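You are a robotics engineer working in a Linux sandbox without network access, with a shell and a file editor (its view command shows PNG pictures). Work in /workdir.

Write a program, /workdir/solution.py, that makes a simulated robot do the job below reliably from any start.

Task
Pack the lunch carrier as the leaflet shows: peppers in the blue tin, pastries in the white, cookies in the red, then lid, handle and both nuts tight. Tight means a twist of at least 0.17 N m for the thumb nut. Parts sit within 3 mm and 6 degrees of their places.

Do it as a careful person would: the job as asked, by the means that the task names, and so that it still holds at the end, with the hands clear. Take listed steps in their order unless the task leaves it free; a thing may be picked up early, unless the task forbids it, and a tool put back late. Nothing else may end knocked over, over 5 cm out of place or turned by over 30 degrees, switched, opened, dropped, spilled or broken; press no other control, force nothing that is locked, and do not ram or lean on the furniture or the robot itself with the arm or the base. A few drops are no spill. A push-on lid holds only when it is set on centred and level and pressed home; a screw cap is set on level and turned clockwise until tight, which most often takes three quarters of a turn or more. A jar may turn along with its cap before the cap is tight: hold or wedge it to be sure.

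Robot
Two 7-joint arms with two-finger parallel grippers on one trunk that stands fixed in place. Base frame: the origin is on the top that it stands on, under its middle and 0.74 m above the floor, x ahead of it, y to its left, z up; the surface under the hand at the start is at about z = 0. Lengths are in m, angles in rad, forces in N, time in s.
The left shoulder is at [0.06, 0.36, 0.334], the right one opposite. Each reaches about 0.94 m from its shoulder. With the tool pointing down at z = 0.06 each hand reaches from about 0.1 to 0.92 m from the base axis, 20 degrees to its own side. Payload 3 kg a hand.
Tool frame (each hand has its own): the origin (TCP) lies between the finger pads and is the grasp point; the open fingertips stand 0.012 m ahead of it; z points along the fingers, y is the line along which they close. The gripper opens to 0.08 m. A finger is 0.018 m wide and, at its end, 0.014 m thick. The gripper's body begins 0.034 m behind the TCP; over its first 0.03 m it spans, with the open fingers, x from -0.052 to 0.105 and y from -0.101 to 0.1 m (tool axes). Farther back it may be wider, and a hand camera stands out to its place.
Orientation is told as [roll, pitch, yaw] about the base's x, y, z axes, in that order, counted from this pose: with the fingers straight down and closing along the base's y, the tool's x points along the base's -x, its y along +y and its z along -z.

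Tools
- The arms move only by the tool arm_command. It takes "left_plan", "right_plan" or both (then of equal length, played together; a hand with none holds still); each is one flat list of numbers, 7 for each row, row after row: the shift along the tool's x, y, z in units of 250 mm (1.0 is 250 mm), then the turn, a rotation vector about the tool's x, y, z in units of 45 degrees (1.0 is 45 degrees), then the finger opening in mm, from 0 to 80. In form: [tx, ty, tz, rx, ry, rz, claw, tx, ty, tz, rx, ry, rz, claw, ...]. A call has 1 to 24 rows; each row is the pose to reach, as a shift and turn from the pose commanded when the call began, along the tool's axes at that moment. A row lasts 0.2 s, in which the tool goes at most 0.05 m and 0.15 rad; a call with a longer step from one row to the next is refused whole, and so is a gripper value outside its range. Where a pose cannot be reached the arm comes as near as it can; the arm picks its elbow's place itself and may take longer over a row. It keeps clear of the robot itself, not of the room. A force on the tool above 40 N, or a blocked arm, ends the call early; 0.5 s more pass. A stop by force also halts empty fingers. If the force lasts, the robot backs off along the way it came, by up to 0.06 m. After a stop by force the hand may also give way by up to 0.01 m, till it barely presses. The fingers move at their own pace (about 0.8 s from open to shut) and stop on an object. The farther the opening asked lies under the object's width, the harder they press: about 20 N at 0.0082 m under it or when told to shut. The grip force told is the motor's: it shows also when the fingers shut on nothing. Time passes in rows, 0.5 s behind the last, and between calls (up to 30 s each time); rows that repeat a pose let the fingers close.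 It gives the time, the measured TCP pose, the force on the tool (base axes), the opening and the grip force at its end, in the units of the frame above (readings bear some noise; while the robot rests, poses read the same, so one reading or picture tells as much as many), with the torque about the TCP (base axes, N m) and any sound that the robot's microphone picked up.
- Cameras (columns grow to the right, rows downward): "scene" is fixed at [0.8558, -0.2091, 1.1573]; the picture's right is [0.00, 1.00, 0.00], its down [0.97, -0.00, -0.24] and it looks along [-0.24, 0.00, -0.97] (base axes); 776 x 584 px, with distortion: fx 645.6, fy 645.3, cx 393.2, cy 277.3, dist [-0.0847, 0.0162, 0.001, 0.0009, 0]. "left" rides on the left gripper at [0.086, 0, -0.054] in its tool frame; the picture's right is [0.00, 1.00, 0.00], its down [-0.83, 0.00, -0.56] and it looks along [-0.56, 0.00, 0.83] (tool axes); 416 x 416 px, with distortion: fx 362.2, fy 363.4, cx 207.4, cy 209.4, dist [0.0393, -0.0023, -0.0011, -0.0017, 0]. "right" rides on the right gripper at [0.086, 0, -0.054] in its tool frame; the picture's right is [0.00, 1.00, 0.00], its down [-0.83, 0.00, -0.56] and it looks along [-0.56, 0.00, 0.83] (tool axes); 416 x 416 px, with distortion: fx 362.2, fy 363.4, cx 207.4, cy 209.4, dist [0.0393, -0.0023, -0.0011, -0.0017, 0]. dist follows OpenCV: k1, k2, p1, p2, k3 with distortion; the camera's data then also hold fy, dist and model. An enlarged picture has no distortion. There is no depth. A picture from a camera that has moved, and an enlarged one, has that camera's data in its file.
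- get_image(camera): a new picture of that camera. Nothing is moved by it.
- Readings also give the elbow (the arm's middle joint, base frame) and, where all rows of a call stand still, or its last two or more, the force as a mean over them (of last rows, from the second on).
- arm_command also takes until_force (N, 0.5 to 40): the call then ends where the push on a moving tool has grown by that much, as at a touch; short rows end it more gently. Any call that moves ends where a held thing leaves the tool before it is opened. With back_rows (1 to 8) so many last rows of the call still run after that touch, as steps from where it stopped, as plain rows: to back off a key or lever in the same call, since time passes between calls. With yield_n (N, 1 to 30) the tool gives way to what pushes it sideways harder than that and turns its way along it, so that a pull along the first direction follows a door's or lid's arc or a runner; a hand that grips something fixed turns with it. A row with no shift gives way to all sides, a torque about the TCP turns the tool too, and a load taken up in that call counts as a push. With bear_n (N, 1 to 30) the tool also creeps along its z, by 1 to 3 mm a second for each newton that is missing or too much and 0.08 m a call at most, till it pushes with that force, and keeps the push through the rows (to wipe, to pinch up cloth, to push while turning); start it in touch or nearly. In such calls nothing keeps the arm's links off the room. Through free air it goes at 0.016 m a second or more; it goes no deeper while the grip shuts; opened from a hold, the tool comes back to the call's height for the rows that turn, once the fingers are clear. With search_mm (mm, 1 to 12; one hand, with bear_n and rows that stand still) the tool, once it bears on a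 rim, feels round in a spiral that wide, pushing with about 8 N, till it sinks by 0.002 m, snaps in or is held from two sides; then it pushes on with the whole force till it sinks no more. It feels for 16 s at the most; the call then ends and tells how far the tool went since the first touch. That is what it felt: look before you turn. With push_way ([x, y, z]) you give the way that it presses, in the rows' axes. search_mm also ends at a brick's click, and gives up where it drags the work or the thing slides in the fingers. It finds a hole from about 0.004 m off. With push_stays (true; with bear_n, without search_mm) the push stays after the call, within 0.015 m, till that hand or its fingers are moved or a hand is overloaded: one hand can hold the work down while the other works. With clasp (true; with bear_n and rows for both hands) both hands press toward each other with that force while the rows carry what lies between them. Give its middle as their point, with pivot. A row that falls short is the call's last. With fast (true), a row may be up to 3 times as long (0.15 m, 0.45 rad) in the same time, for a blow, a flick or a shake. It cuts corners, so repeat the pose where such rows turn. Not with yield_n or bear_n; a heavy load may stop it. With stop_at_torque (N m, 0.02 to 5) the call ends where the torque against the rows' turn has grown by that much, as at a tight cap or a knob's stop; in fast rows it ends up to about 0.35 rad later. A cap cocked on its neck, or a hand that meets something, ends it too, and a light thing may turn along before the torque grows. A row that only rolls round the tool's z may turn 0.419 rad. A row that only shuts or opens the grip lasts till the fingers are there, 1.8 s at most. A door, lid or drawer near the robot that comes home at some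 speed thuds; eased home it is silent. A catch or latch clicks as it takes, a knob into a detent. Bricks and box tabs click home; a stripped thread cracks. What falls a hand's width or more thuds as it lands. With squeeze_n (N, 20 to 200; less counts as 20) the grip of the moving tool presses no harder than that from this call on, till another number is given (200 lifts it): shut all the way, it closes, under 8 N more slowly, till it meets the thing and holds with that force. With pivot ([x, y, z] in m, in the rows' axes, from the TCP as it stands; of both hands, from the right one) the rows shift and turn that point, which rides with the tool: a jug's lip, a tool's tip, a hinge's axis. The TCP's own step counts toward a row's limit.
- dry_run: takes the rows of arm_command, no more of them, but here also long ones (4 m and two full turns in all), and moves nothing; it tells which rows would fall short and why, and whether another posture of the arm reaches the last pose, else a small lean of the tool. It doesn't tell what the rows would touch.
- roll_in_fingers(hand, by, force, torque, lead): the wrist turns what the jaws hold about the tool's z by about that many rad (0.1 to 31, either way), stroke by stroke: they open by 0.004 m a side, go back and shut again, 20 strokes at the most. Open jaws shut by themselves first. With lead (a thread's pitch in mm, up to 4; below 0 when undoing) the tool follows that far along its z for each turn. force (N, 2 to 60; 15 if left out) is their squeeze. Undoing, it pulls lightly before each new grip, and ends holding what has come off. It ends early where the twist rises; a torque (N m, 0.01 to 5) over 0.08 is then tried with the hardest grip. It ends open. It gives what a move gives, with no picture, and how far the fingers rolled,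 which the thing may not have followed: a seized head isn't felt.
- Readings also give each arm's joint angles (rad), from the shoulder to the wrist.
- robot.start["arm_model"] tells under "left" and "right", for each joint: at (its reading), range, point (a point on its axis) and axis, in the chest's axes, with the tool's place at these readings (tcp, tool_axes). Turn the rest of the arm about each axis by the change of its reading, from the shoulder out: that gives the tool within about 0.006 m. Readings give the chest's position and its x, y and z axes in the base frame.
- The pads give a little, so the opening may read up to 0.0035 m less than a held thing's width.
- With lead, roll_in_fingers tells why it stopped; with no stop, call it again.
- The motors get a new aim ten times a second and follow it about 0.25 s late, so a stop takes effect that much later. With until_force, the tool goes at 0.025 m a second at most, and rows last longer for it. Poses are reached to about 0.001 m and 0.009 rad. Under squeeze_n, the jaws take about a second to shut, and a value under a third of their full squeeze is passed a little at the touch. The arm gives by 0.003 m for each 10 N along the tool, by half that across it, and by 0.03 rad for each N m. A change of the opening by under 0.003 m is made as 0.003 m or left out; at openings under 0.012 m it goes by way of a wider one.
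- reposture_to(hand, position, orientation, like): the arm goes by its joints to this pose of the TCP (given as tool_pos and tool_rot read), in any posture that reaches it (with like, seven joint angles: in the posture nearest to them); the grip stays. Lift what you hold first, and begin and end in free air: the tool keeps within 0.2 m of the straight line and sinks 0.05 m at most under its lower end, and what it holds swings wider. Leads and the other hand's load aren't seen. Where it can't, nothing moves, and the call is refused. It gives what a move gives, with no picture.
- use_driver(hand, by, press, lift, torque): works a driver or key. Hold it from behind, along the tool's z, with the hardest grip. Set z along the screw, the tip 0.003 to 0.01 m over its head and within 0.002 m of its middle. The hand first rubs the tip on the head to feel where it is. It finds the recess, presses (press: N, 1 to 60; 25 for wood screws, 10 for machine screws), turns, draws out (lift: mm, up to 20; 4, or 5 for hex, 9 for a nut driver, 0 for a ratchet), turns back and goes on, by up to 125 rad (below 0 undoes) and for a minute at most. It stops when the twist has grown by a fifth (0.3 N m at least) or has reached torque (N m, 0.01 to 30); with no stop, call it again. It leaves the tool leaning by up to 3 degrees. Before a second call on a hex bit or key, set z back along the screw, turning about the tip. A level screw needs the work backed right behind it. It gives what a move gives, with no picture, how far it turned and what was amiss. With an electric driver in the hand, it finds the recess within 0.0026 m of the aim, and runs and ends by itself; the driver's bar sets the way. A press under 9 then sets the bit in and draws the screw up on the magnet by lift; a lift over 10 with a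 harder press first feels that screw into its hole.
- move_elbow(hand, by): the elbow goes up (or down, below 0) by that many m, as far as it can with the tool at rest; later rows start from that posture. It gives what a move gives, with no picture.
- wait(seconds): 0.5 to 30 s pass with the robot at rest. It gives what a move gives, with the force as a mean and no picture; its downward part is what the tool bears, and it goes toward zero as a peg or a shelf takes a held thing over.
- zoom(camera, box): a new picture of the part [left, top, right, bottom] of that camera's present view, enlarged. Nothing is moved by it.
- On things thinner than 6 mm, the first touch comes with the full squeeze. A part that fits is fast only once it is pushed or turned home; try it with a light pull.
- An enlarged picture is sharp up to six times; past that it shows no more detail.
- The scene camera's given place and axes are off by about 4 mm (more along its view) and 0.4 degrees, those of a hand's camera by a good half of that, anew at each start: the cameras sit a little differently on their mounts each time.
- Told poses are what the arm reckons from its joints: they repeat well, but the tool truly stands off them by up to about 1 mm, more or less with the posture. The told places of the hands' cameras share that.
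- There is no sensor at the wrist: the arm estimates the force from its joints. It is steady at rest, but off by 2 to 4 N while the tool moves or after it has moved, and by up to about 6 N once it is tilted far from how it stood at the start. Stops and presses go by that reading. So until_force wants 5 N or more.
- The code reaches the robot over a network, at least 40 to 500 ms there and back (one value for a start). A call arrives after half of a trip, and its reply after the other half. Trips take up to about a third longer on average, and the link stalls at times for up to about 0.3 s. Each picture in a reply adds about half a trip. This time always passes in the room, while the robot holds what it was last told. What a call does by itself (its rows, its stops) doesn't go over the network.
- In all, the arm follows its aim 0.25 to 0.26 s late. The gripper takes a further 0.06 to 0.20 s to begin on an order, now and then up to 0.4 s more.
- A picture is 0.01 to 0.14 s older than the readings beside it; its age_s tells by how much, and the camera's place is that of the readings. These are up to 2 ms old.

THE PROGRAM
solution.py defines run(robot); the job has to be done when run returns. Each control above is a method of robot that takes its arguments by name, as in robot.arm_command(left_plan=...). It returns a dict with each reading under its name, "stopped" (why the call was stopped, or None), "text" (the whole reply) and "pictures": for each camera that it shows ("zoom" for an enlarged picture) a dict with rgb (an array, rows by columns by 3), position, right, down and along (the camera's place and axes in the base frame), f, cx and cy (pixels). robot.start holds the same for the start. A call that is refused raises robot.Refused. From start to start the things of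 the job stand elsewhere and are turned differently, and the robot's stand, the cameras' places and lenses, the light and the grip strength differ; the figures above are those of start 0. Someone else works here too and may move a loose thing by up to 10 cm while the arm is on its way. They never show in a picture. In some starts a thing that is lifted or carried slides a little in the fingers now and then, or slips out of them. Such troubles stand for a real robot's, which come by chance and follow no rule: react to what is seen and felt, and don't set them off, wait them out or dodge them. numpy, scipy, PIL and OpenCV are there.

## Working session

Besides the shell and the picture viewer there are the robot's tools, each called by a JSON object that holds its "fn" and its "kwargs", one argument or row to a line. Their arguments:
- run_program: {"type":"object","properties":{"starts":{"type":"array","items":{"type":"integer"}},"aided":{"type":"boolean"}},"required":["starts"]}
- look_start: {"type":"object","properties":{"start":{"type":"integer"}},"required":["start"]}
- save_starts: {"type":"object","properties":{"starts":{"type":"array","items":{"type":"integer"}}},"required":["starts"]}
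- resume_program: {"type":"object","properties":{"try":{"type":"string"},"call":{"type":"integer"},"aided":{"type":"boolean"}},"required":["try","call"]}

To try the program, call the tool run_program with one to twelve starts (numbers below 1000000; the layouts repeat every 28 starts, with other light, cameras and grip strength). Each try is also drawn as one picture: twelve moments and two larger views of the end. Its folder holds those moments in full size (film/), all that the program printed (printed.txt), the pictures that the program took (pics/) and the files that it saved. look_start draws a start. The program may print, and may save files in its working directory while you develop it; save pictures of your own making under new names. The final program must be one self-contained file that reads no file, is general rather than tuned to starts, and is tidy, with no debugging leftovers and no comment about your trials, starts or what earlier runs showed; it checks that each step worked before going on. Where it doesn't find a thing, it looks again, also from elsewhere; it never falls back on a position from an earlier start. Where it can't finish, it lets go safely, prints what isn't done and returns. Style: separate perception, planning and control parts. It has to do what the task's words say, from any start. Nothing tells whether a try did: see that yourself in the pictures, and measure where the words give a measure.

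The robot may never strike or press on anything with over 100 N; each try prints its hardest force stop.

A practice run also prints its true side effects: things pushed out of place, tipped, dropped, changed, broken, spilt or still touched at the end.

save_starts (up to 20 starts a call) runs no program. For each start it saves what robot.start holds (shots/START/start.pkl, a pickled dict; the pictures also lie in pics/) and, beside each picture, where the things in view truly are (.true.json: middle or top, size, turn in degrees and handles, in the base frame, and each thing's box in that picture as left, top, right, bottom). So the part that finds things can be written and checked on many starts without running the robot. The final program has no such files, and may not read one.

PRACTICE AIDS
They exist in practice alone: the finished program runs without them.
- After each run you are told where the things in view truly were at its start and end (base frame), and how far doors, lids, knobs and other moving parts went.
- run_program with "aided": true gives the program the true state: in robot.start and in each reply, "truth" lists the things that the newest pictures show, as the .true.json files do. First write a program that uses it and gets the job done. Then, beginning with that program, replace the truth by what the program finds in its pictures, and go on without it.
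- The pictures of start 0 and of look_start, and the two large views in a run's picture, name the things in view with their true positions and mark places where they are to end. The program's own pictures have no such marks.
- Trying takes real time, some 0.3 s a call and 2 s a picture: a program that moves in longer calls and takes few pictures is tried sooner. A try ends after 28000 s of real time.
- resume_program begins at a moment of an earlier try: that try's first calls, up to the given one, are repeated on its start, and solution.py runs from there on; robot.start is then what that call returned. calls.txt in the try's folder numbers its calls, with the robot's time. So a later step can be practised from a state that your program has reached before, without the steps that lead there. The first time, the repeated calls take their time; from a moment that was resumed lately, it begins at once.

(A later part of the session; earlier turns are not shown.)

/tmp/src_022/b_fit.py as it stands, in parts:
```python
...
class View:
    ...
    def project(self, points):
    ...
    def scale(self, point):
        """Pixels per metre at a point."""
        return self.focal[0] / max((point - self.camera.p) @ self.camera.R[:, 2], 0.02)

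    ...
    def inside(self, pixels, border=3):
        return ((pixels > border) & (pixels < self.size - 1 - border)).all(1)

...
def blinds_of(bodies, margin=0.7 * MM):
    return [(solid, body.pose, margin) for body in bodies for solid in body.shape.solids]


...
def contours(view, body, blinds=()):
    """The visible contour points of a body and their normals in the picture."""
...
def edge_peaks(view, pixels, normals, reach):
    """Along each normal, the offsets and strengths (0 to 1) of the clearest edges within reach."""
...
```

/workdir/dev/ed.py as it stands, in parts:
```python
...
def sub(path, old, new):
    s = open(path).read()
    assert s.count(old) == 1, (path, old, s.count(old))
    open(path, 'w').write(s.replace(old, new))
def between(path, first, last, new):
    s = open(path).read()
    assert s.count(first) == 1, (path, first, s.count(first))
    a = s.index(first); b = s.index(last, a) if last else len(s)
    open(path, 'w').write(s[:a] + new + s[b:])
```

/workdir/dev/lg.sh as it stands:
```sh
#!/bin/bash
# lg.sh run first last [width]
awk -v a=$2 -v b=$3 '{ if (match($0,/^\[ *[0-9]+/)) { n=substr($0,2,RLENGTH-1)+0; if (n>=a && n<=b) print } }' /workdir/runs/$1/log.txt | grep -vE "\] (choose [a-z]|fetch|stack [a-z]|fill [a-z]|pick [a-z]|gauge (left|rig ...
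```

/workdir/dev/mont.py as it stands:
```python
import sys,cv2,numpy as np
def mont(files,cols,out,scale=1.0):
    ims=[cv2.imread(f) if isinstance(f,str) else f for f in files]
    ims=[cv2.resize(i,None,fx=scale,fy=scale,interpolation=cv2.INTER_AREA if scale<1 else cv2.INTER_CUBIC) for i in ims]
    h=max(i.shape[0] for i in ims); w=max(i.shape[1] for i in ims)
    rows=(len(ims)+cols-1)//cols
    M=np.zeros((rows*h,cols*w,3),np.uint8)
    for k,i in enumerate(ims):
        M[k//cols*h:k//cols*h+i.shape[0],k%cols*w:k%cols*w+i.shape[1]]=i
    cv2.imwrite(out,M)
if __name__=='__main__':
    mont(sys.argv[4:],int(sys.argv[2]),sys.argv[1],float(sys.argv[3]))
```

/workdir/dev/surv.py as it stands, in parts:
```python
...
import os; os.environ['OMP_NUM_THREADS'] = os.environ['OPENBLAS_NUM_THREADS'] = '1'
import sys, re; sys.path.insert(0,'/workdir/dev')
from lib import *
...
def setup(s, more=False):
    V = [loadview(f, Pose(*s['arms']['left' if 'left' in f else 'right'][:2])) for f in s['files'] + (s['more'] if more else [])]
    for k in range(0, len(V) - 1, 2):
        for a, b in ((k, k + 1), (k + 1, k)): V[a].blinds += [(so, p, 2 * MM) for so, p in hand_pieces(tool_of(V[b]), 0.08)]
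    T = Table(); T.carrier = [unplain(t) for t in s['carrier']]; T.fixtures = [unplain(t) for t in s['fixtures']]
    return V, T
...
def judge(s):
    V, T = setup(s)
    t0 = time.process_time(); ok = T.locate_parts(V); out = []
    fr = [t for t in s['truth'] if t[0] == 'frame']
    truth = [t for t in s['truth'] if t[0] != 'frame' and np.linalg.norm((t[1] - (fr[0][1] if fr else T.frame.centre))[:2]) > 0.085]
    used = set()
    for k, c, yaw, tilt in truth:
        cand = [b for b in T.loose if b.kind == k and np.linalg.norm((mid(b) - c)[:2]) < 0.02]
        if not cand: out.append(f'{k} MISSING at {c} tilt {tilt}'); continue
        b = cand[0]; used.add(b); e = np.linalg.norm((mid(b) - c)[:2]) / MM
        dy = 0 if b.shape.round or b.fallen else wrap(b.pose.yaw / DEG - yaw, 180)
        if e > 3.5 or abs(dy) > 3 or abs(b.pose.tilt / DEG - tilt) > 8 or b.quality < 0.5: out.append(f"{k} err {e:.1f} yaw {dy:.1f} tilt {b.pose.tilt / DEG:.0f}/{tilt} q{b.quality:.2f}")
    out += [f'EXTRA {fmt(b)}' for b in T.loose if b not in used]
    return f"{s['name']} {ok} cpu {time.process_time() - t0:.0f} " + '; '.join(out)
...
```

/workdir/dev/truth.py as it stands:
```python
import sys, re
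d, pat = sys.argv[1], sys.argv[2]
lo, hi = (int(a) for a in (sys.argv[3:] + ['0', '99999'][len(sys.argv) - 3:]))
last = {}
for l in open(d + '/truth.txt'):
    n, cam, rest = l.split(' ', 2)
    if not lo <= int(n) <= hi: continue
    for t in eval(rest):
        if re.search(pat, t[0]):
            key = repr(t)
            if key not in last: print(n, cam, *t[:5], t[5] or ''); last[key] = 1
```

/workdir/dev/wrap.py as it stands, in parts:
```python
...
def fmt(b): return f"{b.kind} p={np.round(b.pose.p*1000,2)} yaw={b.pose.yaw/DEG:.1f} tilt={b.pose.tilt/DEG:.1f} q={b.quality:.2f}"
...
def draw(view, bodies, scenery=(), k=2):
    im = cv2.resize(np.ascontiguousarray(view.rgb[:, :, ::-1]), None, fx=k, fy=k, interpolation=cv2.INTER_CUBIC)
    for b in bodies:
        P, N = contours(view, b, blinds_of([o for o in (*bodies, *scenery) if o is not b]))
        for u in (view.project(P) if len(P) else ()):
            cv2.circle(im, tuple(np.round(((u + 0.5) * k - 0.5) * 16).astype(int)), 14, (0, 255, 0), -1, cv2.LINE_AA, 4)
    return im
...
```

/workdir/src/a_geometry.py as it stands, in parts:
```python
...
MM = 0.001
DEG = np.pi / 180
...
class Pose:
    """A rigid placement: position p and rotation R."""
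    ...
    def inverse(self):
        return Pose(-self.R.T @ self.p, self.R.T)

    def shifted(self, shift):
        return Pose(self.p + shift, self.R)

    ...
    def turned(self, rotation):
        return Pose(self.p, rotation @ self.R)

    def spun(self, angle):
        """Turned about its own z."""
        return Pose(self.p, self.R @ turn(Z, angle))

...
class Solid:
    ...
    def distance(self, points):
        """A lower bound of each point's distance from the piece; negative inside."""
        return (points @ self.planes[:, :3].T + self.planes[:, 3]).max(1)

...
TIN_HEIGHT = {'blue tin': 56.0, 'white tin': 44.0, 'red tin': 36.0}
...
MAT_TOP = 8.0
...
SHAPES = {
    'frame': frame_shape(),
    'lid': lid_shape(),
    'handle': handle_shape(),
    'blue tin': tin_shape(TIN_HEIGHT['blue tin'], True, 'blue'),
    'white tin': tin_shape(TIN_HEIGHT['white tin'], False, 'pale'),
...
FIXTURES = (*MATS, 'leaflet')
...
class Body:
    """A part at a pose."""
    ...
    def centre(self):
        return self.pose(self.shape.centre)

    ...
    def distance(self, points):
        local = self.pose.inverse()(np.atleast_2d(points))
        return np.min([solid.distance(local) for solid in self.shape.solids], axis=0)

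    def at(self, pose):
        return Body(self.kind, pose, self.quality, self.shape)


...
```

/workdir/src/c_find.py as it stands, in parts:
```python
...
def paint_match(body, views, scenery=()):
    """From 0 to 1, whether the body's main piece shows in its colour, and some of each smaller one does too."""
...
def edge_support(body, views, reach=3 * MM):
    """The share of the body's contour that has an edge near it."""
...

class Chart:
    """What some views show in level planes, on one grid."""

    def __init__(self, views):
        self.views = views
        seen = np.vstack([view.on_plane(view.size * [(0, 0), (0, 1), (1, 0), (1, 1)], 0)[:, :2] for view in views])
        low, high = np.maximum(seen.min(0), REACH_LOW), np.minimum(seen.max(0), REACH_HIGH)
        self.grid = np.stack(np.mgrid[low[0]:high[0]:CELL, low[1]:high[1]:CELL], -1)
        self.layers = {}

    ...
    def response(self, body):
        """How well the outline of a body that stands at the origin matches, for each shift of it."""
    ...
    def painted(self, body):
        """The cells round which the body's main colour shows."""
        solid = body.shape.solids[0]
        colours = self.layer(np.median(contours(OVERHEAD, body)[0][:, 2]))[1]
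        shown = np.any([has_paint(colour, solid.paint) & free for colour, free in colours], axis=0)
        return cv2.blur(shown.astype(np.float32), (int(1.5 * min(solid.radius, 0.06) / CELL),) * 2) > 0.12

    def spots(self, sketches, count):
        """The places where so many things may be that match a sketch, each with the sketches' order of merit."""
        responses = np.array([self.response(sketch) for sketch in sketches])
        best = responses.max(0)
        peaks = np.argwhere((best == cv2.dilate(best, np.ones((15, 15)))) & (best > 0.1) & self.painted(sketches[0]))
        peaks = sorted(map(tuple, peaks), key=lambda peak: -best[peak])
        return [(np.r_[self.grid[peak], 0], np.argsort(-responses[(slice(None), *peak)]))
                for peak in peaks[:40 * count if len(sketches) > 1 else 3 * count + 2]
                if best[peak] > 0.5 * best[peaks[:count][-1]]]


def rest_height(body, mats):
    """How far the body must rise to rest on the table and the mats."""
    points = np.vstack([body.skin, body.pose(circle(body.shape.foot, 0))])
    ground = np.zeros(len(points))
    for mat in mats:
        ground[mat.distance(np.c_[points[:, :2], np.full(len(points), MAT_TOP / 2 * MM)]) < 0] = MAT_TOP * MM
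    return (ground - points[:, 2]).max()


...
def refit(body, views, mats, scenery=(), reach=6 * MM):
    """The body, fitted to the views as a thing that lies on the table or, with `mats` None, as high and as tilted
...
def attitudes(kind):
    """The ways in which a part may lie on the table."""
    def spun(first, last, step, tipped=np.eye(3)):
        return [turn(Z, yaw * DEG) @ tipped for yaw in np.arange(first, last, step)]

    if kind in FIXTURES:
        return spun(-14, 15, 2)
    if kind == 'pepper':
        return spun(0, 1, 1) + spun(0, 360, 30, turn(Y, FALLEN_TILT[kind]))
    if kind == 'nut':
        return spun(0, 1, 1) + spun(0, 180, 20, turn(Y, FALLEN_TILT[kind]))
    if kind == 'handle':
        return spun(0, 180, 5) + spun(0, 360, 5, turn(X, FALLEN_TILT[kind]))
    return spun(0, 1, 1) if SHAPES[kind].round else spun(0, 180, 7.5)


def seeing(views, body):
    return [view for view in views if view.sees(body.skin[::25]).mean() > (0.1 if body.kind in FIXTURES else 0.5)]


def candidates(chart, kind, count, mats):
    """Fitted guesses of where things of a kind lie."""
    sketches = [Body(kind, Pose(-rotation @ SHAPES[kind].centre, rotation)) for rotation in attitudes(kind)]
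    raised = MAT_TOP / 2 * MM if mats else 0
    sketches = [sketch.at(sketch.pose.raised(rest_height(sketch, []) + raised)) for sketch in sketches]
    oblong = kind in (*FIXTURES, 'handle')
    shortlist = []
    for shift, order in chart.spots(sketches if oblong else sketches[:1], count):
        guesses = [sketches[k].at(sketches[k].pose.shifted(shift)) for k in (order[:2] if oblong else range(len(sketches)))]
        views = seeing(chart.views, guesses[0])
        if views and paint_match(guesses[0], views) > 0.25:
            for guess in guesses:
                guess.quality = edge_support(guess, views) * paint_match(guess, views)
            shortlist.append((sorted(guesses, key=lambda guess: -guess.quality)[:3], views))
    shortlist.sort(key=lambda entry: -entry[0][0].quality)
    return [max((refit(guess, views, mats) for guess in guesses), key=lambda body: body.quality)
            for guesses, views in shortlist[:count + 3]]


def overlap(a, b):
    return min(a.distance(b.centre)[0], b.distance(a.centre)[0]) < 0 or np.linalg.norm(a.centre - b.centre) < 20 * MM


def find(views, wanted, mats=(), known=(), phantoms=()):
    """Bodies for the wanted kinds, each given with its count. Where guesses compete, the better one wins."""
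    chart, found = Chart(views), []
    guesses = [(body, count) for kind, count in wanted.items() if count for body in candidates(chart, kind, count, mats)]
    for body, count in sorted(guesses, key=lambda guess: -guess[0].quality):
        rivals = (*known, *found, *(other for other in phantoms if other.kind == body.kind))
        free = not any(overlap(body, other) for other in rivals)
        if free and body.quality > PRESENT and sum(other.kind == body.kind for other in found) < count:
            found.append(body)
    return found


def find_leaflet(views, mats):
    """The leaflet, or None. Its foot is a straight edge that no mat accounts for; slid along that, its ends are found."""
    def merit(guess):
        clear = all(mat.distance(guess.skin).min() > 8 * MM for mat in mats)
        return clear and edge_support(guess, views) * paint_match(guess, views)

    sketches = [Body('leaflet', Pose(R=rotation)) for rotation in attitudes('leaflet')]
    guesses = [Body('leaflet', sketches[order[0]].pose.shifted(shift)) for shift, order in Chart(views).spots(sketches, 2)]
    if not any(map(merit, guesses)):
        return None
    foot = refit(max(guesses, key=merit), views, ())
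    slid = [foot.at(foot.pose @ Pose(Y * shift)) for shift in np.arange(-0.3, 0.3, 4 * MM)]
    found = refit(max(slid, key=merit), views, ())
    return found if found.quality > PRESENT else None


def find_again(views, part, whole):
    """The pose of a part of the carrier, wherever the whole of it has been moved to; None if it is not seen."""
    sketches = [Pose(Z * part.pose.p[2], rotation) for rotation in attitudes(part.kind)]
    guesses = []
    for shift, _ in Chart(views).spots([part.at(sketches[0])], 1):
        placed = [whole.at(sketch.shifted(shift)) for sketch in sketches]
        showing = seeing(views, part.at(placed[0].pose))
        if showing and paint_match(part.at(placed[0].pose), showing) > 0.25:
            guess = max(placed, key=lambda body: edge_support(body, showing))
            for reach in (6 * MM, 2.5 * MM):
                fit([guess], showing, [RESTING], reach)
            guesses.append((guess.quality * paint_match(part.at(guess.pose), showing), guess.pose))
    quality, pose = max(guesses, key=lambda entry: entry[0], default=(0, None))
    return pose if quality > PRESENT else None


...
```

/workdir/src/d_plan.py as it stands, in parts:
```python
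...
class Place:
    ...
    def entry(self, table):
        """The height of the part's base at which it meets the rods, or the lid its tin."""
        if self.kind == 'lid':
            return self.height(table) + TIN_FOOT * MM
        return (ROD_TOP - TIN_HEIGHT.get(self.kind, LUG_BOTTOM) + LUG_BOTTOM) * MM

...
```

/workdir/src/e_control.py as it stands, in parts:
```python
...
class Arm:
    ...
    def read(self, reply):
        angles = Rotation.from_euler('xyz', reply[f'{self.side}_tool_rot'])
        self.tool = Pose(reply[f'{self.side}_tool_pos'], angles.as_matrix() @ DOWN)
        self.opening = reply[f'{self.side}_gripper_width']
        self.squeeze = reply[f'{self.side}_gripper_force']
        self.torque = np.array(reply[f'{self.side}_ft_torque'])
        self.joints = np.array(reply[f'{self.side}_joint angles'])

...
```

```bash
cd /workdir; cat dev/ed.py; cp -r src /tmp/src028; cat > /tmp/e1.py <<'E'
import sys; sys.path.insert(0,'/workdir/dev')
from ed import *
sub(C, '''class Chart:
''', '''def lug_support(tin, views, scenery=()):
    """The share of the contour of a tin's lugs that lies on an edge. Only they tell how the tin is turned."""
    strengths = [np.zeros(10)]
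    for view in views:
        points, normals = contours(view, tin, blinds_of(scenery))
        on_lug = tin.shape.solids[0].distance(tin.pose.inverse()(points)) > 2 * MM
        if on_lug.any():
            span = max(1.2, 0.6 * MM * view.scale(tin.centre))
            offsets, peaks = edge_peaks(view, view.project(points[on_lug]), normals[on_lug], 2.5 * span)
            strengths.append((peaks * np.exp(-0.5 * (offsets / span) ** 2)).max(1))
    return np.concatenate(strengths).mean()


class Chart:
''')
s = open(C).read()
a, b = s.index('def candidates('), s.index('def overlap(')
s = s[:a] + '''def likeness(body, views):
    return edge_support(body, views) * paint_match(body, views)


def settle(guess, views, mats):
    """Fit a guess; then, with its middle known, try the other ways in which it may lie there."""
    body = refit(guess, views, mats)
    if body.kind in TIN_HEIGHT:
        rivals = [body.at(body.pose.spun(angle)) for angle in np.arange(0, 180, 2) * DEG]
        return refit(max(rivals, key=lambda rival: lug_support(rival, views)), views, mats, reach=2.5 * MM)
    rivals = [body.at(Pose(body.centre - rotation @ body.shape.centre, rotation)) for rotation in attitudes(body.kind)]
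    rivals = sorted(rivals, key=lambda rival: -likeness(rival, views))[:3] if len(rivals) > 1 else []
    return max([body] + [refit(rival, views, mats) for rival in rivals], key=lambda body: body.quality)


def candidates(chart, kind, count, mats):
    """Fitted guesses of where things of a kind lie."""
    sketches = [Body(kind, Pose(-rotation @ SHAPES[kind].centre, rotation)) for rotation in attitudes(kind)]
    raised = MAT_TOP / 2 * MM if mats else 0
    sketches = [sketch.at(sketch.pose.raised(rest_height(sketch, []) + raised)) for sketch in sketches]
    oblong = kind in (*FIXTURES, 'handle')
    shortlist = []
    for shift, order in chart.spots(sketches if oblong else sketches[:1], count):
        guesses = [sketches[k].at(sketches[k].pose.shifted(shift)) for k in (order[:2] if oblong else range(len(sketches)))]
        views = seeing(chart.views, guesses[0])
        if views and paint_match(guesses[0], views) > 0.25:
            for guess in guesses:
                guess.quality = likeness(guess, views)
            shortlist.append((sorted(guesses, key=lambda guess: -guess.quality), views))
    shortlist.sort(key=lambda entry: -entry[0][0].quality)
    return [max((refit(guess, views, mats) for guess in guesses), key=lambda body: body.quality) if oblong
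            else settle(guesses[0], views, mats) for guesses, views in shortlist[:count + 3]]


''' + s[b:]
open(C, 'w').write(s)
sub(C, '''    return spun(0, 1, 1) if SHAPES[kind].round else spun(0, 180, 7.5)
''', '''    return spun(0, 180, 7.5) if kind == 'frame' else spun(0, 1, 1)
''')
sub(C, 'return clear and edge_support(guess, views) * paint_match(guess, views)', 'return clear and likeness(guess, views)')
E
python3 /tmp/e1.py; sed -i "s/out += \[f'EXTRA {fmt(b)}' for b in T.loose if b not in used\]/out += [f'EXTRA {fmt(b)}' for b in T.loose if b not in used and b.kind != 'nut'] + [f'nut {b.pose.p[0]:.2f},{b.pose.p[1]:.2f} t{b.pose.tilt\/DEG:.0f} q{b.quality:.2f}' for b in T.loose if b.kind == 'nut' and (b.quality < 0.6 or b.pose.tilt > 3*DEG)]/; s/e > 3.5/e > 6.5/" dev/surv.py; time timeout 570 python3 dev/surv.py '@(2|3)[0-9]$|start2@1|start0@140|start16@(47|2)' | tee /tmp/surv1.txt | cut -c1-250
```

```text
A, B, C, D, E, F = [f'/workdir/src/{n}.py' for n in ('a_geometry', 'b_fit', 'c_find', 'd_plan', 'e_control', 'f_job')]
def sub(path, old, new):
    s = open(path).read()
    assert s.count(old) == 1, (path, old, s.count(old))
    open(path, 'w').write(s.replace(old, new))
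def between(path, first, last, new):
    s = open(path).read()
    assert s.count(first) == 1, (path, first, s.count(first))
    a = s.index(first); b = s.index(last, a) if last else len(s)
    open(path, 'w').write(s[:a] + new + s[b:])
022_start0@32 False cpu 19 pepper MISSING at [ 0.638 -0.098  0.019] tilt 86; nut 0.61,0.27 t34 q0.72
022_start0@140 False cpu 18 pepper MISSING at [ 0.64  -0.059  0.027] tilt 86; nut 0.61,0.27 t35 q0.79
022_start10@22 True cpu 22 nut 0.64,0.38 t95 q0.80
022_start13@23 True cpu 20 nut 0.59,0.27 t100 q0.71
022_start22@23 True cpu 17 nut 0.64,0.16 t104 q0.82
024_start11@24 True cpu 19 nut 0.56,0.15 t0 q0.51
024_start12@24 False cpu 19 pepper MISSING at [ 0.669 -0.049  0.029] tilt 0
024_start14@24 True cpu 18 
024_start15@25 True cpu 19 
024_start16@24 True cpu 20 pepper err 2.5 yaw 0.0 tilt 88/86 q0.46
024_start2@34 True cpu 20 pepper err 1.7 yaw 0.0 tilt 79/86 q0.39; nut 0.52,0.27 t29 q0.74
024_start3@25 True cpu 21 nut 0.63,0.15 t105 q0.81
024_start4@25 True cpu 21 pepper err 2.5 yaw 0.0 tilt 86/86 q0.43; nut 0.62,0.27 t22 q0.71
024_start5@24 True cpu 20 pepper err 1.5 yaw 0.0 tilt 78/86 q0.42; nut 0.63,0.22 t101 q0.81
024_start6@25 True cpu 21 
024_start7@24 True cpu 21 nut 0.62,0.27 t24 q0.74
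024_start9@24 True cpu 25 
025_start11@24 True cpu 22 nut 0.56,0.15 t0 q0.52
025_start13@24 True cpu 24 nut 0.59,0.27 t19 q0.74
025_start14@24 True cpu 20 
025_start22@25 True cpu 20 nut 0.64,0.16 t104 q0.81
027_start13@24 True cpu 22 nut 0.59,0.27 t20 q0.74
027_start17@25 True cpu 20 
027_start22@25 True cpu 19 nut 0.64,0.16 t104 q0.81
027_start27@24 True cpu 21 nut 0.63,0.08 t103 q0.80
028_start16@24 True cpu 19 pepper err 2.5 yaw 0.0 tilt 88/86 q0.46
028_start16@47 True cpu 19 pepper err 2.2 yaw 0.0 tilt 88/86 q0.47
028_start16@249 True cpu 11 
028_start16@274 True cpu 11 
028_start18@25 True cpu 21 pepper err 0.9 yaw 0.0 tilt 80/86 q0.45
028_start2@35 True cpu 17 pepper err 0.7 yaw 0.0 tilt 82/86 q0.43; nut 0.52,0.27 t30 q0.74
028_start2@152 False cpu 17 pepper MISSING at [ 0.656 -0.1    0.019] tilt 86; nut 0.52,0.27 t29 q0.73
028_start2@174 False cpu 16 pepper MISSING at [ 0.656 -0.1    0.019] tilt 86; nut 0.52,0.27 t30 q0.73
028_start2@188 False cpu 17 pepper MISSING at [ 0.656 -0.1    0.019] tilt 86; nut 0.52,0.27 t30 q0.75
028_start6@25 True cpu 18 nut 0.63,0.28 t84 q0.60
real	6m15.840s
user	11m10.366s
sys	0m8.487s
```

```bash
cd /workdir; cat > /tmp/d1.py <<'E'
import sys; sys.path.insert(0,'/workdir/dev')
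from surv import *
ims=[]
for name, c in (('028_start2@152', (0.656,-0.1)), ('022_start0@32', (0.638,-0.098)), ('024_start12@24', (0.669,-0.049)), ('022_start0@140', (0.64,-0.059))):
    s = [x for x in S if x['name']==name][0]
    for more in (0, 1):
      if more and not s['more']: continue
      V, T = setup(s, more); chart = Chart(V); kind='pepper'; mats=T.mats
      C = candidates(chart, kind, 4 - sum(b.kind == kind for b in T.carrier), mats)
      print(name, more, [fmt(b) + f' paint {paint_match(b, seeing(V, b)):.2f} n {len(seeing(V, b))}' for b in C if np.linalg.norm(b.centre[:2] - c) < 0.04])
    near = [b for b in C if np.linalg.norm(b.centre[:2] - c) < 0.04][:1]
    for v in V:
        p = v.project(np.r_[c, 0.02])[0]
        if v.inside(p[None], 0)[0]:
            x, y = (p*3).astype(int); im = cv2.copyMakeBorder(draw(v, near, 3), 120,120,120,120, 0)[y:y+240, x:x+240]; ims.append(im)
    ims += [np.zeros((240,240,3),np.uint8)] * (-len(ims) % 7)
mont(ims, 7, '/tmp/a.jpg', 1)
E
python3 /tmp/d1.py
```

```text
028_start2@152 0 []
028_start2@152 1 []
022_start0@32 0 ['pepper p=[656.19 -96.2   21.16] yaw=176.70 tilt=95.2 q=0.34 paint 0.65 n 1']
022_start0@32 1 ['pepper p=[648.15 -78.63  17.39] yaw=-128.35 tilt=85.5 q=0.36 paint 1.00 n 4']
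024_start12@24 0 ['pepper p=[669.06 -53.28   6.87] yaw=-2.52 tilt=21.3 q=0.20 paint 0.71 n 1']
022_start0@140 0 ['pepper p=[651.89 -64.87  27.24] yaw=151.73 tilt=89.9 q=0.22 paint 0.65 n 2']
```

View /tmp/a.jpg

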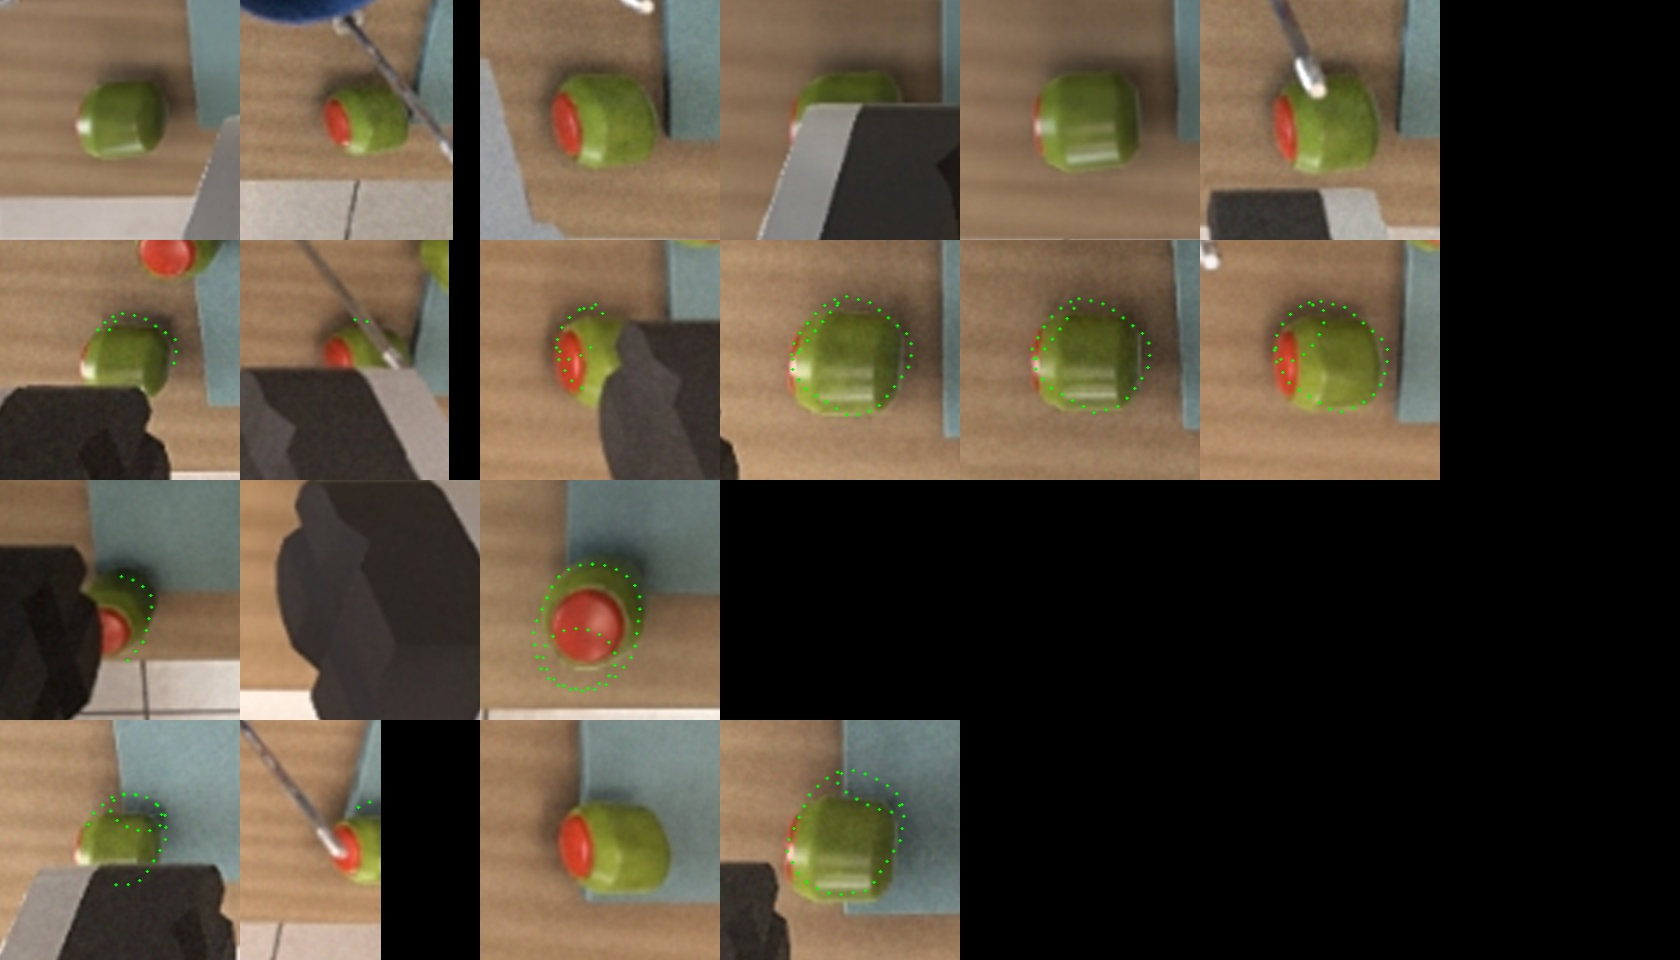

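```bash
cd /workdir; cat > /tmp/e1.py <<'E'
import sys; sys.path.insert(0,'/workdir/dev')
from ed import *
between(C, '    def spots(self', 'def rest_height', '''    def spots(self, sketches, count, known=()):
        """The best places at which one of the sketches matches, each with the sketches' order of merit there."""
        responses = np.array([self.response(sketch) for sketch in sketches])
        best = responses.max(0)
        peaks = np.argwhere((best == cv2.dilate(best, np.ones((15, 15)))) & (best > 0.1) & self.painted(sketches[0]))
        spots = [(np.r_[self.grid[peak], 0], np.argsort(-responses[(slice(None), *peak)]))
                 for peak in sorted(map(tuple, peaks), key=lambda peak: -best[peak])]
        middle = sketches[0].centre
        free = (spot for spot in spots if all(body.distance(middle + spot[0])[0] > 0 for body in known))
        return list(itertools.islice(free, count))


''')
between(C, 'def candidates(', 'def overlap(', '''def candidates(chart, kind, count, mats, known):
    """Fitted guesses of where things of a kind lie."""
    sketches = [Body(kind, Pose(-rotation @ SHAPES[kind].centre, rotation)) for rotation in attitudes(kind)]
    raised = MAT_TOP / 2 * MM if mats else 0
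    sketches = [sketch.at(sketch.pose.raised(rest_height(sketch, []) + raised)) for sketch in sketches]
    oblong = kind in (*FIXTURES, 'handle')  # these match at many places along any straight edge
    shortlist = []
    for shift, order in chart.spots(sketches, 40 if oblong else 3 * count + 3, known):
        guesses = [sketches[k].at(sketches[k].pose.shifted(shift)) for k in order[:2 if oblong else None]]
        views = seeing(chart.views, guesses[0])
        if views and paint_match(guesses[0], views) > 0.25:
            for guess in guesses:
                guess.quality = likeness(guess, views)
            shortlist.append((sorted(guesses, key=lambda guess: -guess.quality), views))
    shortlist.sort(key=lambda entry: -entry[0][0].quality)
    return [max((refit(guess, views, mats) for guess in guesses), key=lambda body: body.quality) if oblong
            else settle(guesses[0], views, mats) for guesses, views in shortlist[:count + 3]]


''')
sub(C, '''    guesses = [(body, count) for kind, count in wanted.items() if count for body in candidates(chart, kind, count, mats)]
''', '''    guesses = [(body, count) for kind, count in wanted.items() if count
               for body in candidates(chart, kind, count, mats, known)]
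''')
sub(C, "Chart(views).spots(sketches, 2)]", "Chart(views).spots(sketches, 80)]")
sub(C, "Chart(views).spots([part.at(sketches[0])], 1)", "Chart(views).spots([part.at(sketches[0])], 5)")
E
python3 /tmp/e1.py; sed -i 's/for b in T.carrier), mats)/for b in T.carrier), mats, T.carrier)/' /tmp/d1.py; python3 /tmp/d1.py
```

```text
028_start2@152 0 ['pepper p=[654.96 -77.36  18.1 ] yaw=-86.78 tilt=86.3 q=0.61 paint 0.99 n 2']
028_start2@152 1 ['pepper p=[655.64 -78.01  17.27] yaw=-87.65 tilt=84.3 q=0.64 paint 1.00 n 4']
022_start0@32 0 ['pepper p=[641.24 -76.44  15.48] yaw=-96.01 tilt=79.9 q=0.75 paint 1.00 n 1']
022_start0@32 1 ['pepper p=[640.83 -76.28  15.95] yaw=-95.19 tilt=82.0 q=0.72 paint 1.00 n 3']
024_start12@24 0 ['pepper p=[669.06 -53.28   6.87] yaw=-2.52 tilt=21.3 q=0.20 paint 0.71 n 1']
022_start0@140 0 ['pepper p=[643.54 -38.05  24.57] yaw=-95.62 tilt=82.7 q=0.70 paint 1.00 n 2']
```

```bash
cd /workdir; (timeout 1500 python3 dev/surv.py > /tmp/surv2.txt 2>&1 &) ; sleep 3; bash dev/lg.sh 028_start16 25 62 230; bash dev/lg.sh 028_start16 232 292 230 | grep -v "^\[.*dry"
```

```text
[ 26 49.0] choose -> right pick [ 527.9 -458. 58.99] h-6 lean 0 release [ 518.1 -169.8 55.3] h97 lean 0 gripcost 0.0 cpu 0.5
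[ 27 73.0] arm {R: 10} r [ 528.2 -458.8 128.9] h-6.6 F[-0.7 0.6 0. ] Tz0.12 w21.6/0.1 
[ 28 73.0] fit003 pick | blue tin p=[ 536.57 -401.72 8. ] yaw=-7.1 tilt=0.0 q=0.71 d=[2.41 0.83 0.01] r=[ 0. -0. -0.63] slips [[-0.0, -0.0, -2.1]] 
[ 29 76.7] arm {R: 4, U: 6.0} r [ 529.8 -457.1 59.3] h-7.0 F[-0.3 0.3 1.2] Tz0.02 w21.6/0.0 
[ 30 77.7] arm {R: 1, sq: 200} r [ 530. -457.4 59.7] h-7.1 F[ 0. -0.4 1.1] Tz-0.08 w3.6/42.1 
[ 31 78.7] arm {R: 2} r [ 528.7 -456.7 84. ] h-7.0 F[-0.1 0.1 -3.2] Tz-0.05 w3.6/42.1 
[ 32 78.7] fit004 holds | blue tin p=[ 535.33 -402.4 33.82] yaw=-6.9 tilt=1.4 q=0.84 d=[ 0.97 -0.25 1.78] r=[-0.79 0.79 0.02] slips [[-0.2, 0.6, -0.4]] paint 1.00 cpu 0.3
[ 32 78.7] pick -> True cpu 0.6
[ 33 80.7] arm {R: 14, L: 14} l [455.4 334.5 360.2] h-31.6 F[ 0.2 -1.9 -2.4] Tz0.15 w80.1/0.0 r [ 525.9 -369.9 217. ] h24.8 F[ 0. -0.6 0.4] Tz-0.12 w0.0/32.3 stopped in row 5 (right hand): the held thing left the tool; 
[ 34 80.7] fit005 holds | blue tin p=[ 504.27 -318.46 168.56] yaw=24.8 tilt=0.2 q=0.18 d=[1.17 0.78 1.25] r=[ 0.7 -0.35 -0.03] slips [[0.1, -1.0, -0.3]] paint 0.00 cpu 0.3
[ 35 82.7] wai {seconds: 1.0} l [455.4 334.6 360.2] h-31.6 F[-0.8 -1.4 -2.4] Tz0.23 w80.1/0.1 r [ 525.9 -369.8 216.9] h24.8 F[-0.3 -1.1 0.7] Tz-0.11 w0.0/32.6 
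[ 35 82.7] MISHAP in stack the blue tin is not in the fingers
[ 35 82.7] take_stock
[ 36 82.7] fit006 holds | blue tin p=[ 503.34 -319.2 167.68] yaw=24.7 tilt=1.2 q=0.15 d=[0.83 0.6 0.46] r=[-0.12 0.39 -0.15] slips [[0.1, -0.8, -0.1]] paint 0.14 cpu 0.2
[ 37 84.6] wai {seconds: 1.0} l [455.4 334.7 360.2] h-31.6 F[-0.9 -1.3 -2.3] Tz0.23 w80.1/0.1 r [ 525.9 -369.8 216.9] h24.8 F[-0.3 -1. 0.6] Tz-0.11 w0.0/32.7 
[ 38 86.0] arm {R: 1} r [ 525.9 -369.8 216.9] h24.8 F[-0.3 -1.1 0.7] Tz-0.11 w3.9/0.0 
[ 38 86.0] survey
[ 39 88.5] arm {L: 9, R: 9} l [397.7 149.7 461.1] h-0.2 F[ 1.3 -0.6 -4.2] Tz0.08 w80.1/0.1 r [ 307.7 -419.9 485.6] h0.2 F[ 0.5 -0.4 0.5] Tz0.03 w3.9/0.1 
[ 42 91.3] arm {L: 6, R: 6} l [560.4 249.4 356.8] h-0.2 F[ 0.5 0.2 -2.8] Tz0.07 w80.1/0.0 r [ 521.1 -280.7 426.3] h0.0 F[ 2.4 -0.9 1.4] Tz-0.12 w3.9/0.1 
[ 45 94.1] arm {L: 6, R: 6} l [561.7 31.8 357.4] h0.0 F[ 1.2 0.2 -4.2] Tz0.15 w80.1/0.0 r [ 540.6 -520.3 427.2] h0.0 F[1.7 0.6 3. ] Tz-0.25 w3.9/0.1 
[ 47 94.1] survey -> 
[ 48 118.3] arm {L: 12} l [330.1 47.1 363.1] h-59.9 F[ 0.1 -0.3 -2.6] Tz0.34 w80.1/0.0 
[ 50 118.3] choose -> right pick [ 525.25 -406.04 58.99] h13 lean 0 release [ 517. -171.19 55.3 ] h97 lean 0 gripcost 0.0 cpu 0.5
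[ 51 120.7] arm {R: 8} r [ 525.8 -406.8 129. ] h12.8 F[-0.3 -1.6 1.4] Tz-0.02 w21.0/0.0 
[ 52 120.7] fit007 pick | blue tin p=[ 515.13 -350.79 8. ] yaw=12.5 tilt=0.0 q=0.65 d=[2.45 0.88 0.01] r=[ 0. -0. -0.55] slips [[-0.0, 0.0, -2.3]] 
[ 53 124.5] arm {R: 4, U: 6.0} r [ 527.3 -405.9 58.6] h12.8 F[-0.1 -1. 0.6] Tz0.07 w21.0/0.0 
[ 54 125.7] arm {R: 1, sq: 200} r [ 527.4 -405.8 59. ] h12.7 F[ 0.2 -0.9 0.6] Tz0.05 w3.6/42.0 
[ 55 126.7] arm {R: 2} r [ 526.5 -405.5 83.9] h12.8 F[-0.4 0. -3.1] Tz-0.04 w3.6/41.8 
[ 56 126.7] fit008 holds | blue tin p=[ 514.54 -352.07 34.75] yaw=12.6 tilt=1.4 q=0.88 d=[0.56 0.07 2.29] r=[-0.84 0.39 0.07] slips [[-0.2, 0.2, -0.5]] paint 1.00 cpu 0.3
[ 56 126.7] pick -> True cpu 0.7
[ 57 130.6] arm {R: 14} r [ 517.6 -171.7 226.7] h96.6 F[ 0.5 -0.5 -2.6] Tz-0.01 w3.6/42.1 
[ 59 133.3] arm {L: 9} l [592.9 50.5 363.4] h-120.0 F[ 1.2 -2. -4.4] Tz0.24 w80.1/0.0 
[ 60 133.3] fit009 gauge | blue tin p=[ 462.76 -177.62 177.74] yaw=97.6 tilt=0.7 q=0.68 d=[ 0.2 -0.25 -1.14] r=[ 0.82 -0.17 0.73] | frame p=[ 462.89 -176.62 0. ] yaw=97.1 tilt=0.0 q=0.64 d=[ 1.3 1.2 -0. ] r=[-0. -0. 0.26] slips [[
[ 60 133.3] gauge -> load in tool [-0.51 54.5 50.11] nominal [ 0. 55.8 51. ] rot [ 1.28 -0.1 -0.56] cpu 1.7
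[ 61 138.4] arm {R: 4, U: 6.0} r [ 518.5 -170.5 163.8] h96.6 F[ 0.2 -0.4 -0.1] Tz-0.01 w3.6/42.4 
[ 62 138.4] fit010 holds | blue tin p=[ 462.83 -176.15 116.37] yaw=97.1 tilt=0.8 q=0.87 d=[-0.19 0.98 1.3 ] r=[-0.78 0.08 -0.02] slips [[0.4, -0.2, -0.3]] paint 1.00 cpu 0.3
[ 232 432.3] arm {R: 4, U: 6.0} r [ 364.1 -369.4 41.4] h101.5 F[0.1 0.6 0.3] Tz0.14 w21.3/0.1 
[ 233 433.5] arm {R: 1, sq: 200} r [ 364.3 -369. 41.4] h101.5 F[0.4 0.2 0.2] Tz0.16 w0.0/30.3 
[ 234 434.4] arm {R: 2} r [ 364.1 -369. 66.4] h101.5 F[-0.2 0. -2.3] Tz-0.01 w0.0/30.6 
[ 235 434.4] fit044 holds | red tin p=[ 312.84 -381.34 29.31] yaw=100.4 tilt=5.4 q=0.10 d=[ 0.5 -2.77 -0.63] r=[ 0.85 -0.45 0.23] slips [[0.1, 0.7, 0.2]] paint 0.09 cpu 0.2
[ 236 436.4] wai {seconds: 1.0} r [ 364.3 -368.8 66.4] h101.5 F[-0.2 0. -2.2] Tz0.02 w0.0/30.3 
[ 236 436.4] MISHAP in pick the red tin is not in the fingers
[ 236 436.4] take_stock
[ 237 436.4] fit045 holds | red tin p=[ 312.06 -378.19 29.95] yaw=100.1 tilt=4.7 q=0.09 d=[-0.13 0.19 0.09] r=[ 0.8 0.39 -0.04] slips [[0.4, 0.0, 0.0]] paint 0.18 cpu 0.2
[ 238 438.4] wai {seconds: 1.0} r [ 364.3 -368.8 66.4] h101.5 F[-0.2 0. -2.2] Tz0.0 w0.0/29.8 
[ 239 439.8] arm {R: 1} r [ 364.3 -368.8 66.3] h101.5 F[-0.2 0.1 -2.2] Tz-0.01 w3.9/0.0 
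[ 240 441.4] arm {R: 4} r [ 364.2 -369.3 219.7] h101.4 F[ 1.5 0.4 -0.8] Tz0.15 w3.9/0.1 
[ 240 441.4] survey
[ 241 445.3] arm {L: 16, R: 16} l [397.5 150.5 462.1] h0.0 F[ 1.5 -0.7 -2.8] Tz0.1 w52.9/0.0 r [ 308.9 -419.1 486.3] h0.1 F[ 1. 0.5 -0.7] Tz-0.02 w3.9/0.0 
[ 244 448.1] arm {L: 6, R: 6} l [559.6 249. 357.7] h-0.1 F[ 0.4 -1.9 -3.1] Tz0.04 w52.9/0.0 r [ 520.2 -280.7 427.3] h0.0 F[ 0.2 -0.3 0.7] Tz-0.22 w3.9/0.0 
[ 247 451.1] arm {L: 6, R: 6} l [560.9 30. 357. ] h0.1 F[ 0.1 1.2 -4.6] Tz0.31 w52.9/0.0 r [ 541. -519. 427.] h0.0 F[1. 0.8 1.2] Tz-0.06 w3.9/0.0 
[ 249 451.1] survey -> 
[ 250 466.2] arm {L: 12} l [329.5 49.8 363.5] h-59.9 F[ 2.5 -1.8 -4.6] Tz0.12 w52.9/0.0 
[ 252 466.2] choose -> right pick [ 321.35 -396.58 32.88] h-77 lean 30 release [ 405.66 -184.54 125.08] h97 lean 30 gripcost 10.0 cpu 0.5
[ 253 469.2] arm {R: 11} r [ 320.9 -397. 102.8] h-76.8 F[ 1.1 -0.3 -0.2] Tz-0.04 w21.0/0.1 
[ 254 469.2] fit046 pick | red tin p=[ 270.37 -410.23 0. ] yaw=103.5 tilt=0.0 q=0.77 d=[ 3.32 -0.78 -0. ] r=[ 0. -0. 0.22] slips [[-0.0, 0.0, -2.0]] 
[ 255 473.0] arm {R: 4, U: 6.0} r [ 324.7 -396.8 33. ] h-76.6 F[0.8 0.3 0.9] Tz0.04 w21.0/0.1 
[ 256 474.2] arm {R: 1, sq: 200} r [ 324.6 -396.7 32.7] h-76.1 F[0.8 1. 0.8] Tz0.03 w3.9/42.1 
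[ 257 475.3] arm {R: 2} r [ 324.7 -396.6 58.1] h-76.0 F[ 1.2 0.8 -3.1] Tz-0.03 w3.9/42.3 
[ 258 475.3] fit047 holds | red tin p=[ 269.94 -409.15 28.78] yaw=103.6 tilt=2.0 q=0.74 d=[-0.1 0.34 3.36] r=[ 1.61 1.21 -0.04] slips [[0.1, -0.1, -0.8]] paint 1.00 cpu 0.3
[ 258 475.3] pick -> True cpu 0.6
[ 259 477.3] arm {R: 24} r [ 338.6 -360.7 84.1] h-46.8 F[ 0.4 1. -0.7] Tz0.02 w0.0/32.2 stopped in row 5 (right hand): the held thing left the tool; 
[ 260 477.3] fit048 holds | red tin p=[ 297.66 -399.91 55.36] yaw=133.4 tilt=1.7 q=0.26 d=[-0.01 -0.4 0.54] r=[-2.26 -1.48 0.66] slips [[0.8, 0.8, -0.1]] paint 1.00 cpu 0.3
[ 261 479.3] wai {seconds: 1.0} r [ 338.5 -360.8 84.2] h-46.8 F[ 0.4 0.8 -0.8] Tz-0.05 w0.0/32.8 
[ 261 479.3] MISHAP in stack the red tin is not in the fingers
[ 261 479.3] take_stock
[ 262 479.3] fit049 holds | red tin p=[ 300.13 -402.3 53.85] yaw=132.8 tilt=6.6 q=0.27 d=[ 0.69 -1.03 -1.24] r=[-5.92 -5.61 0.02] slips [[0.4, 0.8, 0.3]] paint 1.00 cpu 0.2
[ 263 481.3] wai {seconds: 1.0} r [ 338.5 -360.8 84.2] h-46.8 F[ 0.5 0.8 -0.7] Tz-0.07 w0.0/32.4 
[ 264 482.4] arm {R: 1} r [ 338.5 -360.8 84.1] h-46.8 F[ 0.5 0.8 -0.8] Tz-0.06 w3.9/0.1 
[ 265 483.6] arm {R: 3} r [ 338.3 -360. 219. ] h-46.8 F[ 0.7 1.3 -0.8] Tz-0.07 w3.9/0.0 
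[ 265 483.6] survey
[ 266 486.5] arm {L: 11, R: 11} l [398.2 150.2 460.9] h-0.2 F[-0.9 0.8 -2.9] Tz0.34 w52.9/0.0 r [ 308.3 -419.7 484.8] h-0.1 F[ 0.3 0.3 -0.4] Tz-0.08 w3.9/0.1 
[ 269 489.3] arm {L: 6, R: 6} l [560.2 249.4 357.6] h0.3 F[ 0.4 -1.2 -4.1] Tz0.26 w52.9/0.1 r [ 519.6 -281.4 427.5] h0.1 F[ 1.2 -1. 1.8] Tz-0.19 w3.9/0.0 
[ 272 492.2] arm {L: 6, R: 6} l [560.5 30.8 356.9] h-0.1 F[-0.1 0.2 -4.5] Tz0.15 w52.9/0.0 r [ 541.5 -518.5 426.6] h0.1 F[1.2 0. 1.3] Tz-0.24 w3.9/0.1 
[ 274 492.2] survey -> 
[ 275 505.6] arm {L: 12} l [330.2 48.9 362.7] h-60.0 F[ 1.6 -3.3 -3.7] Tz0.07 w52.9/0.0 
[ 277 505.6] choose -> right pick [ 328.96 -383.32 33.4 ] h-66 lean 29 release [ 405.8 -184.44 125.08] h97 lean 30 gripcost 10.0 cpu 0.4
[ 278 508.5] arm {R: 11} r [ 329.6 -382.4 103.2] h-66.1 F[1.2 0.4 0.3] Tz0.0 w21.0/0.0 
[ 279 508.5] fit050 pick | red tin p=[ 281.41 -406.77 0.21] yaw=114.0 tilt=0.8 q=0.76 d=[ 3.64 -0.84 -0.02] r=[ 0.91 1.21 -0.08] slips [[-0.0, -0.0, -1.8]] 
[ 280 513.1] arm {R: 4, U: 6.0} r [ 333.5 -385.4 32.7] h-66.0 F[0.1 1.3 0.8] Tz-0.09 w21.0/0.0 
[ 281 514.3] arm {R: 1, sq: 200} r [ 333.3 -385. 32.6] h-65.9 F[0.5 1.4 0.5] Tz-0.08 w3.9/41.9 
[ 282 515.3] arm {R: 2} r [ 333.4 -384.5 57.1] h-65.9 F[ 1.4 0.2 -1.5] Tz0.11 w3.9/42.1 
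[ 283 515.3] fit051 holds | red tin p=[ 281.58 -406.44 28.29] yaw=115.0 tilt=2.1 q=0.75 d=[ 0.3 -0.66 3.57] r=[0.92 0.93 1.07] slips [[-0.1, 0.1, -0.8]] paint 1.00 cpu 0.3
[ 283 515.3] pick -> True cpu 0.7
[ 284 521.2] arm {R: 24} r [ 405.9 -183.2 208.3] h96.7 F[-0.1 -1.3 -0.4] Tz-0.02 w3.9/41.5 
[ 286 524.0] arm {L: 9} l [592.8 49.4 363.3] h-120.1 F[ 0.5 -1.4 -2.8] Tz0.17 w52.9/0.1 
[ 287 525.0] elbow left [ 1.14 0.31 -0.85 1.71 0.68 1.39 -1.98] 
[ 288 525.0] fit052 gauge | red tin p=[ 460.66 -178.94 174.85] yaw=-83.7 tilt=2.3 q=0.65 d=[-0.45 -1.54 -3.47] r=[ 2.19 0.85 -0.55] | frame p=[ 464.03 -177.2 0. ] yaw=97.3 tilt=0.0 q=0.64 d=[2.83 0.57 0. ] r=[-0. 0. 0.38] slips [[
[ 288 525.0] gauge -> load in tool [-15.01 -55.46 28.6 ] nominal [-16.44 -55.8 28.47] rot [ 0.51 -1.02 -0.24] cpu 1.6
[ 289 529.1] arm {R: 3, U: 6.0} r [ 409. -182.3 167.4] h97.3 F[-0.3 -0.2 -0.1] Tz0.1 w3.9/42.4 
[ 290 529.1] fit053 holds | red tin p=[ 464.02 -176.68 137.57] yaw=-81.9 tilt=2.7 q=0.76 d=[-0.42 1.84 2.72] r=[-2.75 -0.83 0.56] slips [[0.9, -0.3, -0.6]] paint 1.00 cpu 0.2
[ 291 532.1] arm {R: 3, U: 12.0} r [ 408.6 -181.7 124.5] h97.3 F[-2. -1. 3.3] Tz0.08 w4.2/42.4 l changed by as much as was asked; 
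[ 292 533.1] arm {R: 1} r [ 408.6 -181.7 124.4] h97.3 F[-1.5 -0.7 1.8] Tz0.09 w21.0/0.0 
```

```bash
cd /workdir; bash dev/lg.sh 028_start16 222 232 260; python3 dev/truth.py runs/028_start16 'red food' 20 260 | cut -c1-150 | uniq -f2 | head; python3 dev/mont.py /tmp/a.jpg 2 0.7 runs/028_start16/fit043_pick.jpg runs/028_start16/fit044_holds.jpg
```

```text
[ 222 414.4] fit042 check | pastry p=[ 465.52 -203.56 58.68] yaw=97.6 tilt=2.9 q=0.75 d=[-0.26 -0.8 -1.54] r=[ 2.94 -0.24 -0. ] | white tin p=[ 462.37 -176.76 54.2 ] yaw=97.1 tilt=0.0 q=0.78 d=[ 0.32 -0.91 0. ] r=[-0. 0. -0.57] slips [[0.3, 0.1, -1.9], [-0.3, 
[ 222 414.4] confirm -> rel [-26.98 0.17 6. ] want (-27.7, 0, 6.0) error 0.7 mm 0.0 deg cpu 1.5
[ 222 414.4] done packing a pastry
[ 222 414.4] ===== 9 packing a red tin
[ 222 414.4] inspect red tin
[ 223 419.5] arm {R: 12} r [ 323.5 -476.1 239.7] h100.0 F[ 0.3 0.4 -0.8] Tz0.02 w52.9/0.2 
[ 224 420.9] elbow right [-0.22 -0.74 -0.24 2.98 -0.19 0.91 -2.02] 
[ 226 424.1] arm {R: 12} r [ 404.9 -380.2 239.9] h-179.7 F[-1.3 -1.5 -0.6] Tz-0.06 w52.9/0.0 
[ 227 424.1] inspect -> red tin p=[ 313.12 -380.28 4.76] yaw=100.3 tilt=4.8 q=0.76 cpu 1.2
[ 229 424.1] choose -> right pick [ 365.13 -370.23 41.25] h101 lean 16 release [ 517.75 -169.91 124.2 ] h97 lean 16 gripcost 5.333333333333333 cpu 0.5
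[ 230 428.5] arm {R: 12} r [ 365.1 -370.6 111.3] h101.3 F[ 0.6 -0.4 0.5] Tz0.08 w21.3/0.0 
[ 231 428.5] fit043 pick | red tin p=[ 312.45 -378.97 4.82] yaw=100.2 tilt=5.1 q=0.82 d=[-0.78 1.33 0.06] r=[-0.01 -0.23 -0.11] slips [[0.0, 0.0, -1.8]] 
[ 232 432.3] arm {R: 4, U: 6.0} r [ 364.1 -369.4 41.4] h101.5 F[0.1 0.6 0.3] Tz0.14 w21.3/0.1 
20 right red food tin [0.312, -0.38, 0.022] -80.0 5 [-0.002, 0.046] 
235 right red food tin [0.271, -0.409, 0.018] -77.0 0 [0.0, 0.036] 
258 right red food tin [0.271, -0.408, 0.043] -77.0 0 [0.025, 0.061] 
260 right red food tin [0.282, -0.405, 0.018] -66.0 0 [0.0, 0.036] 
```

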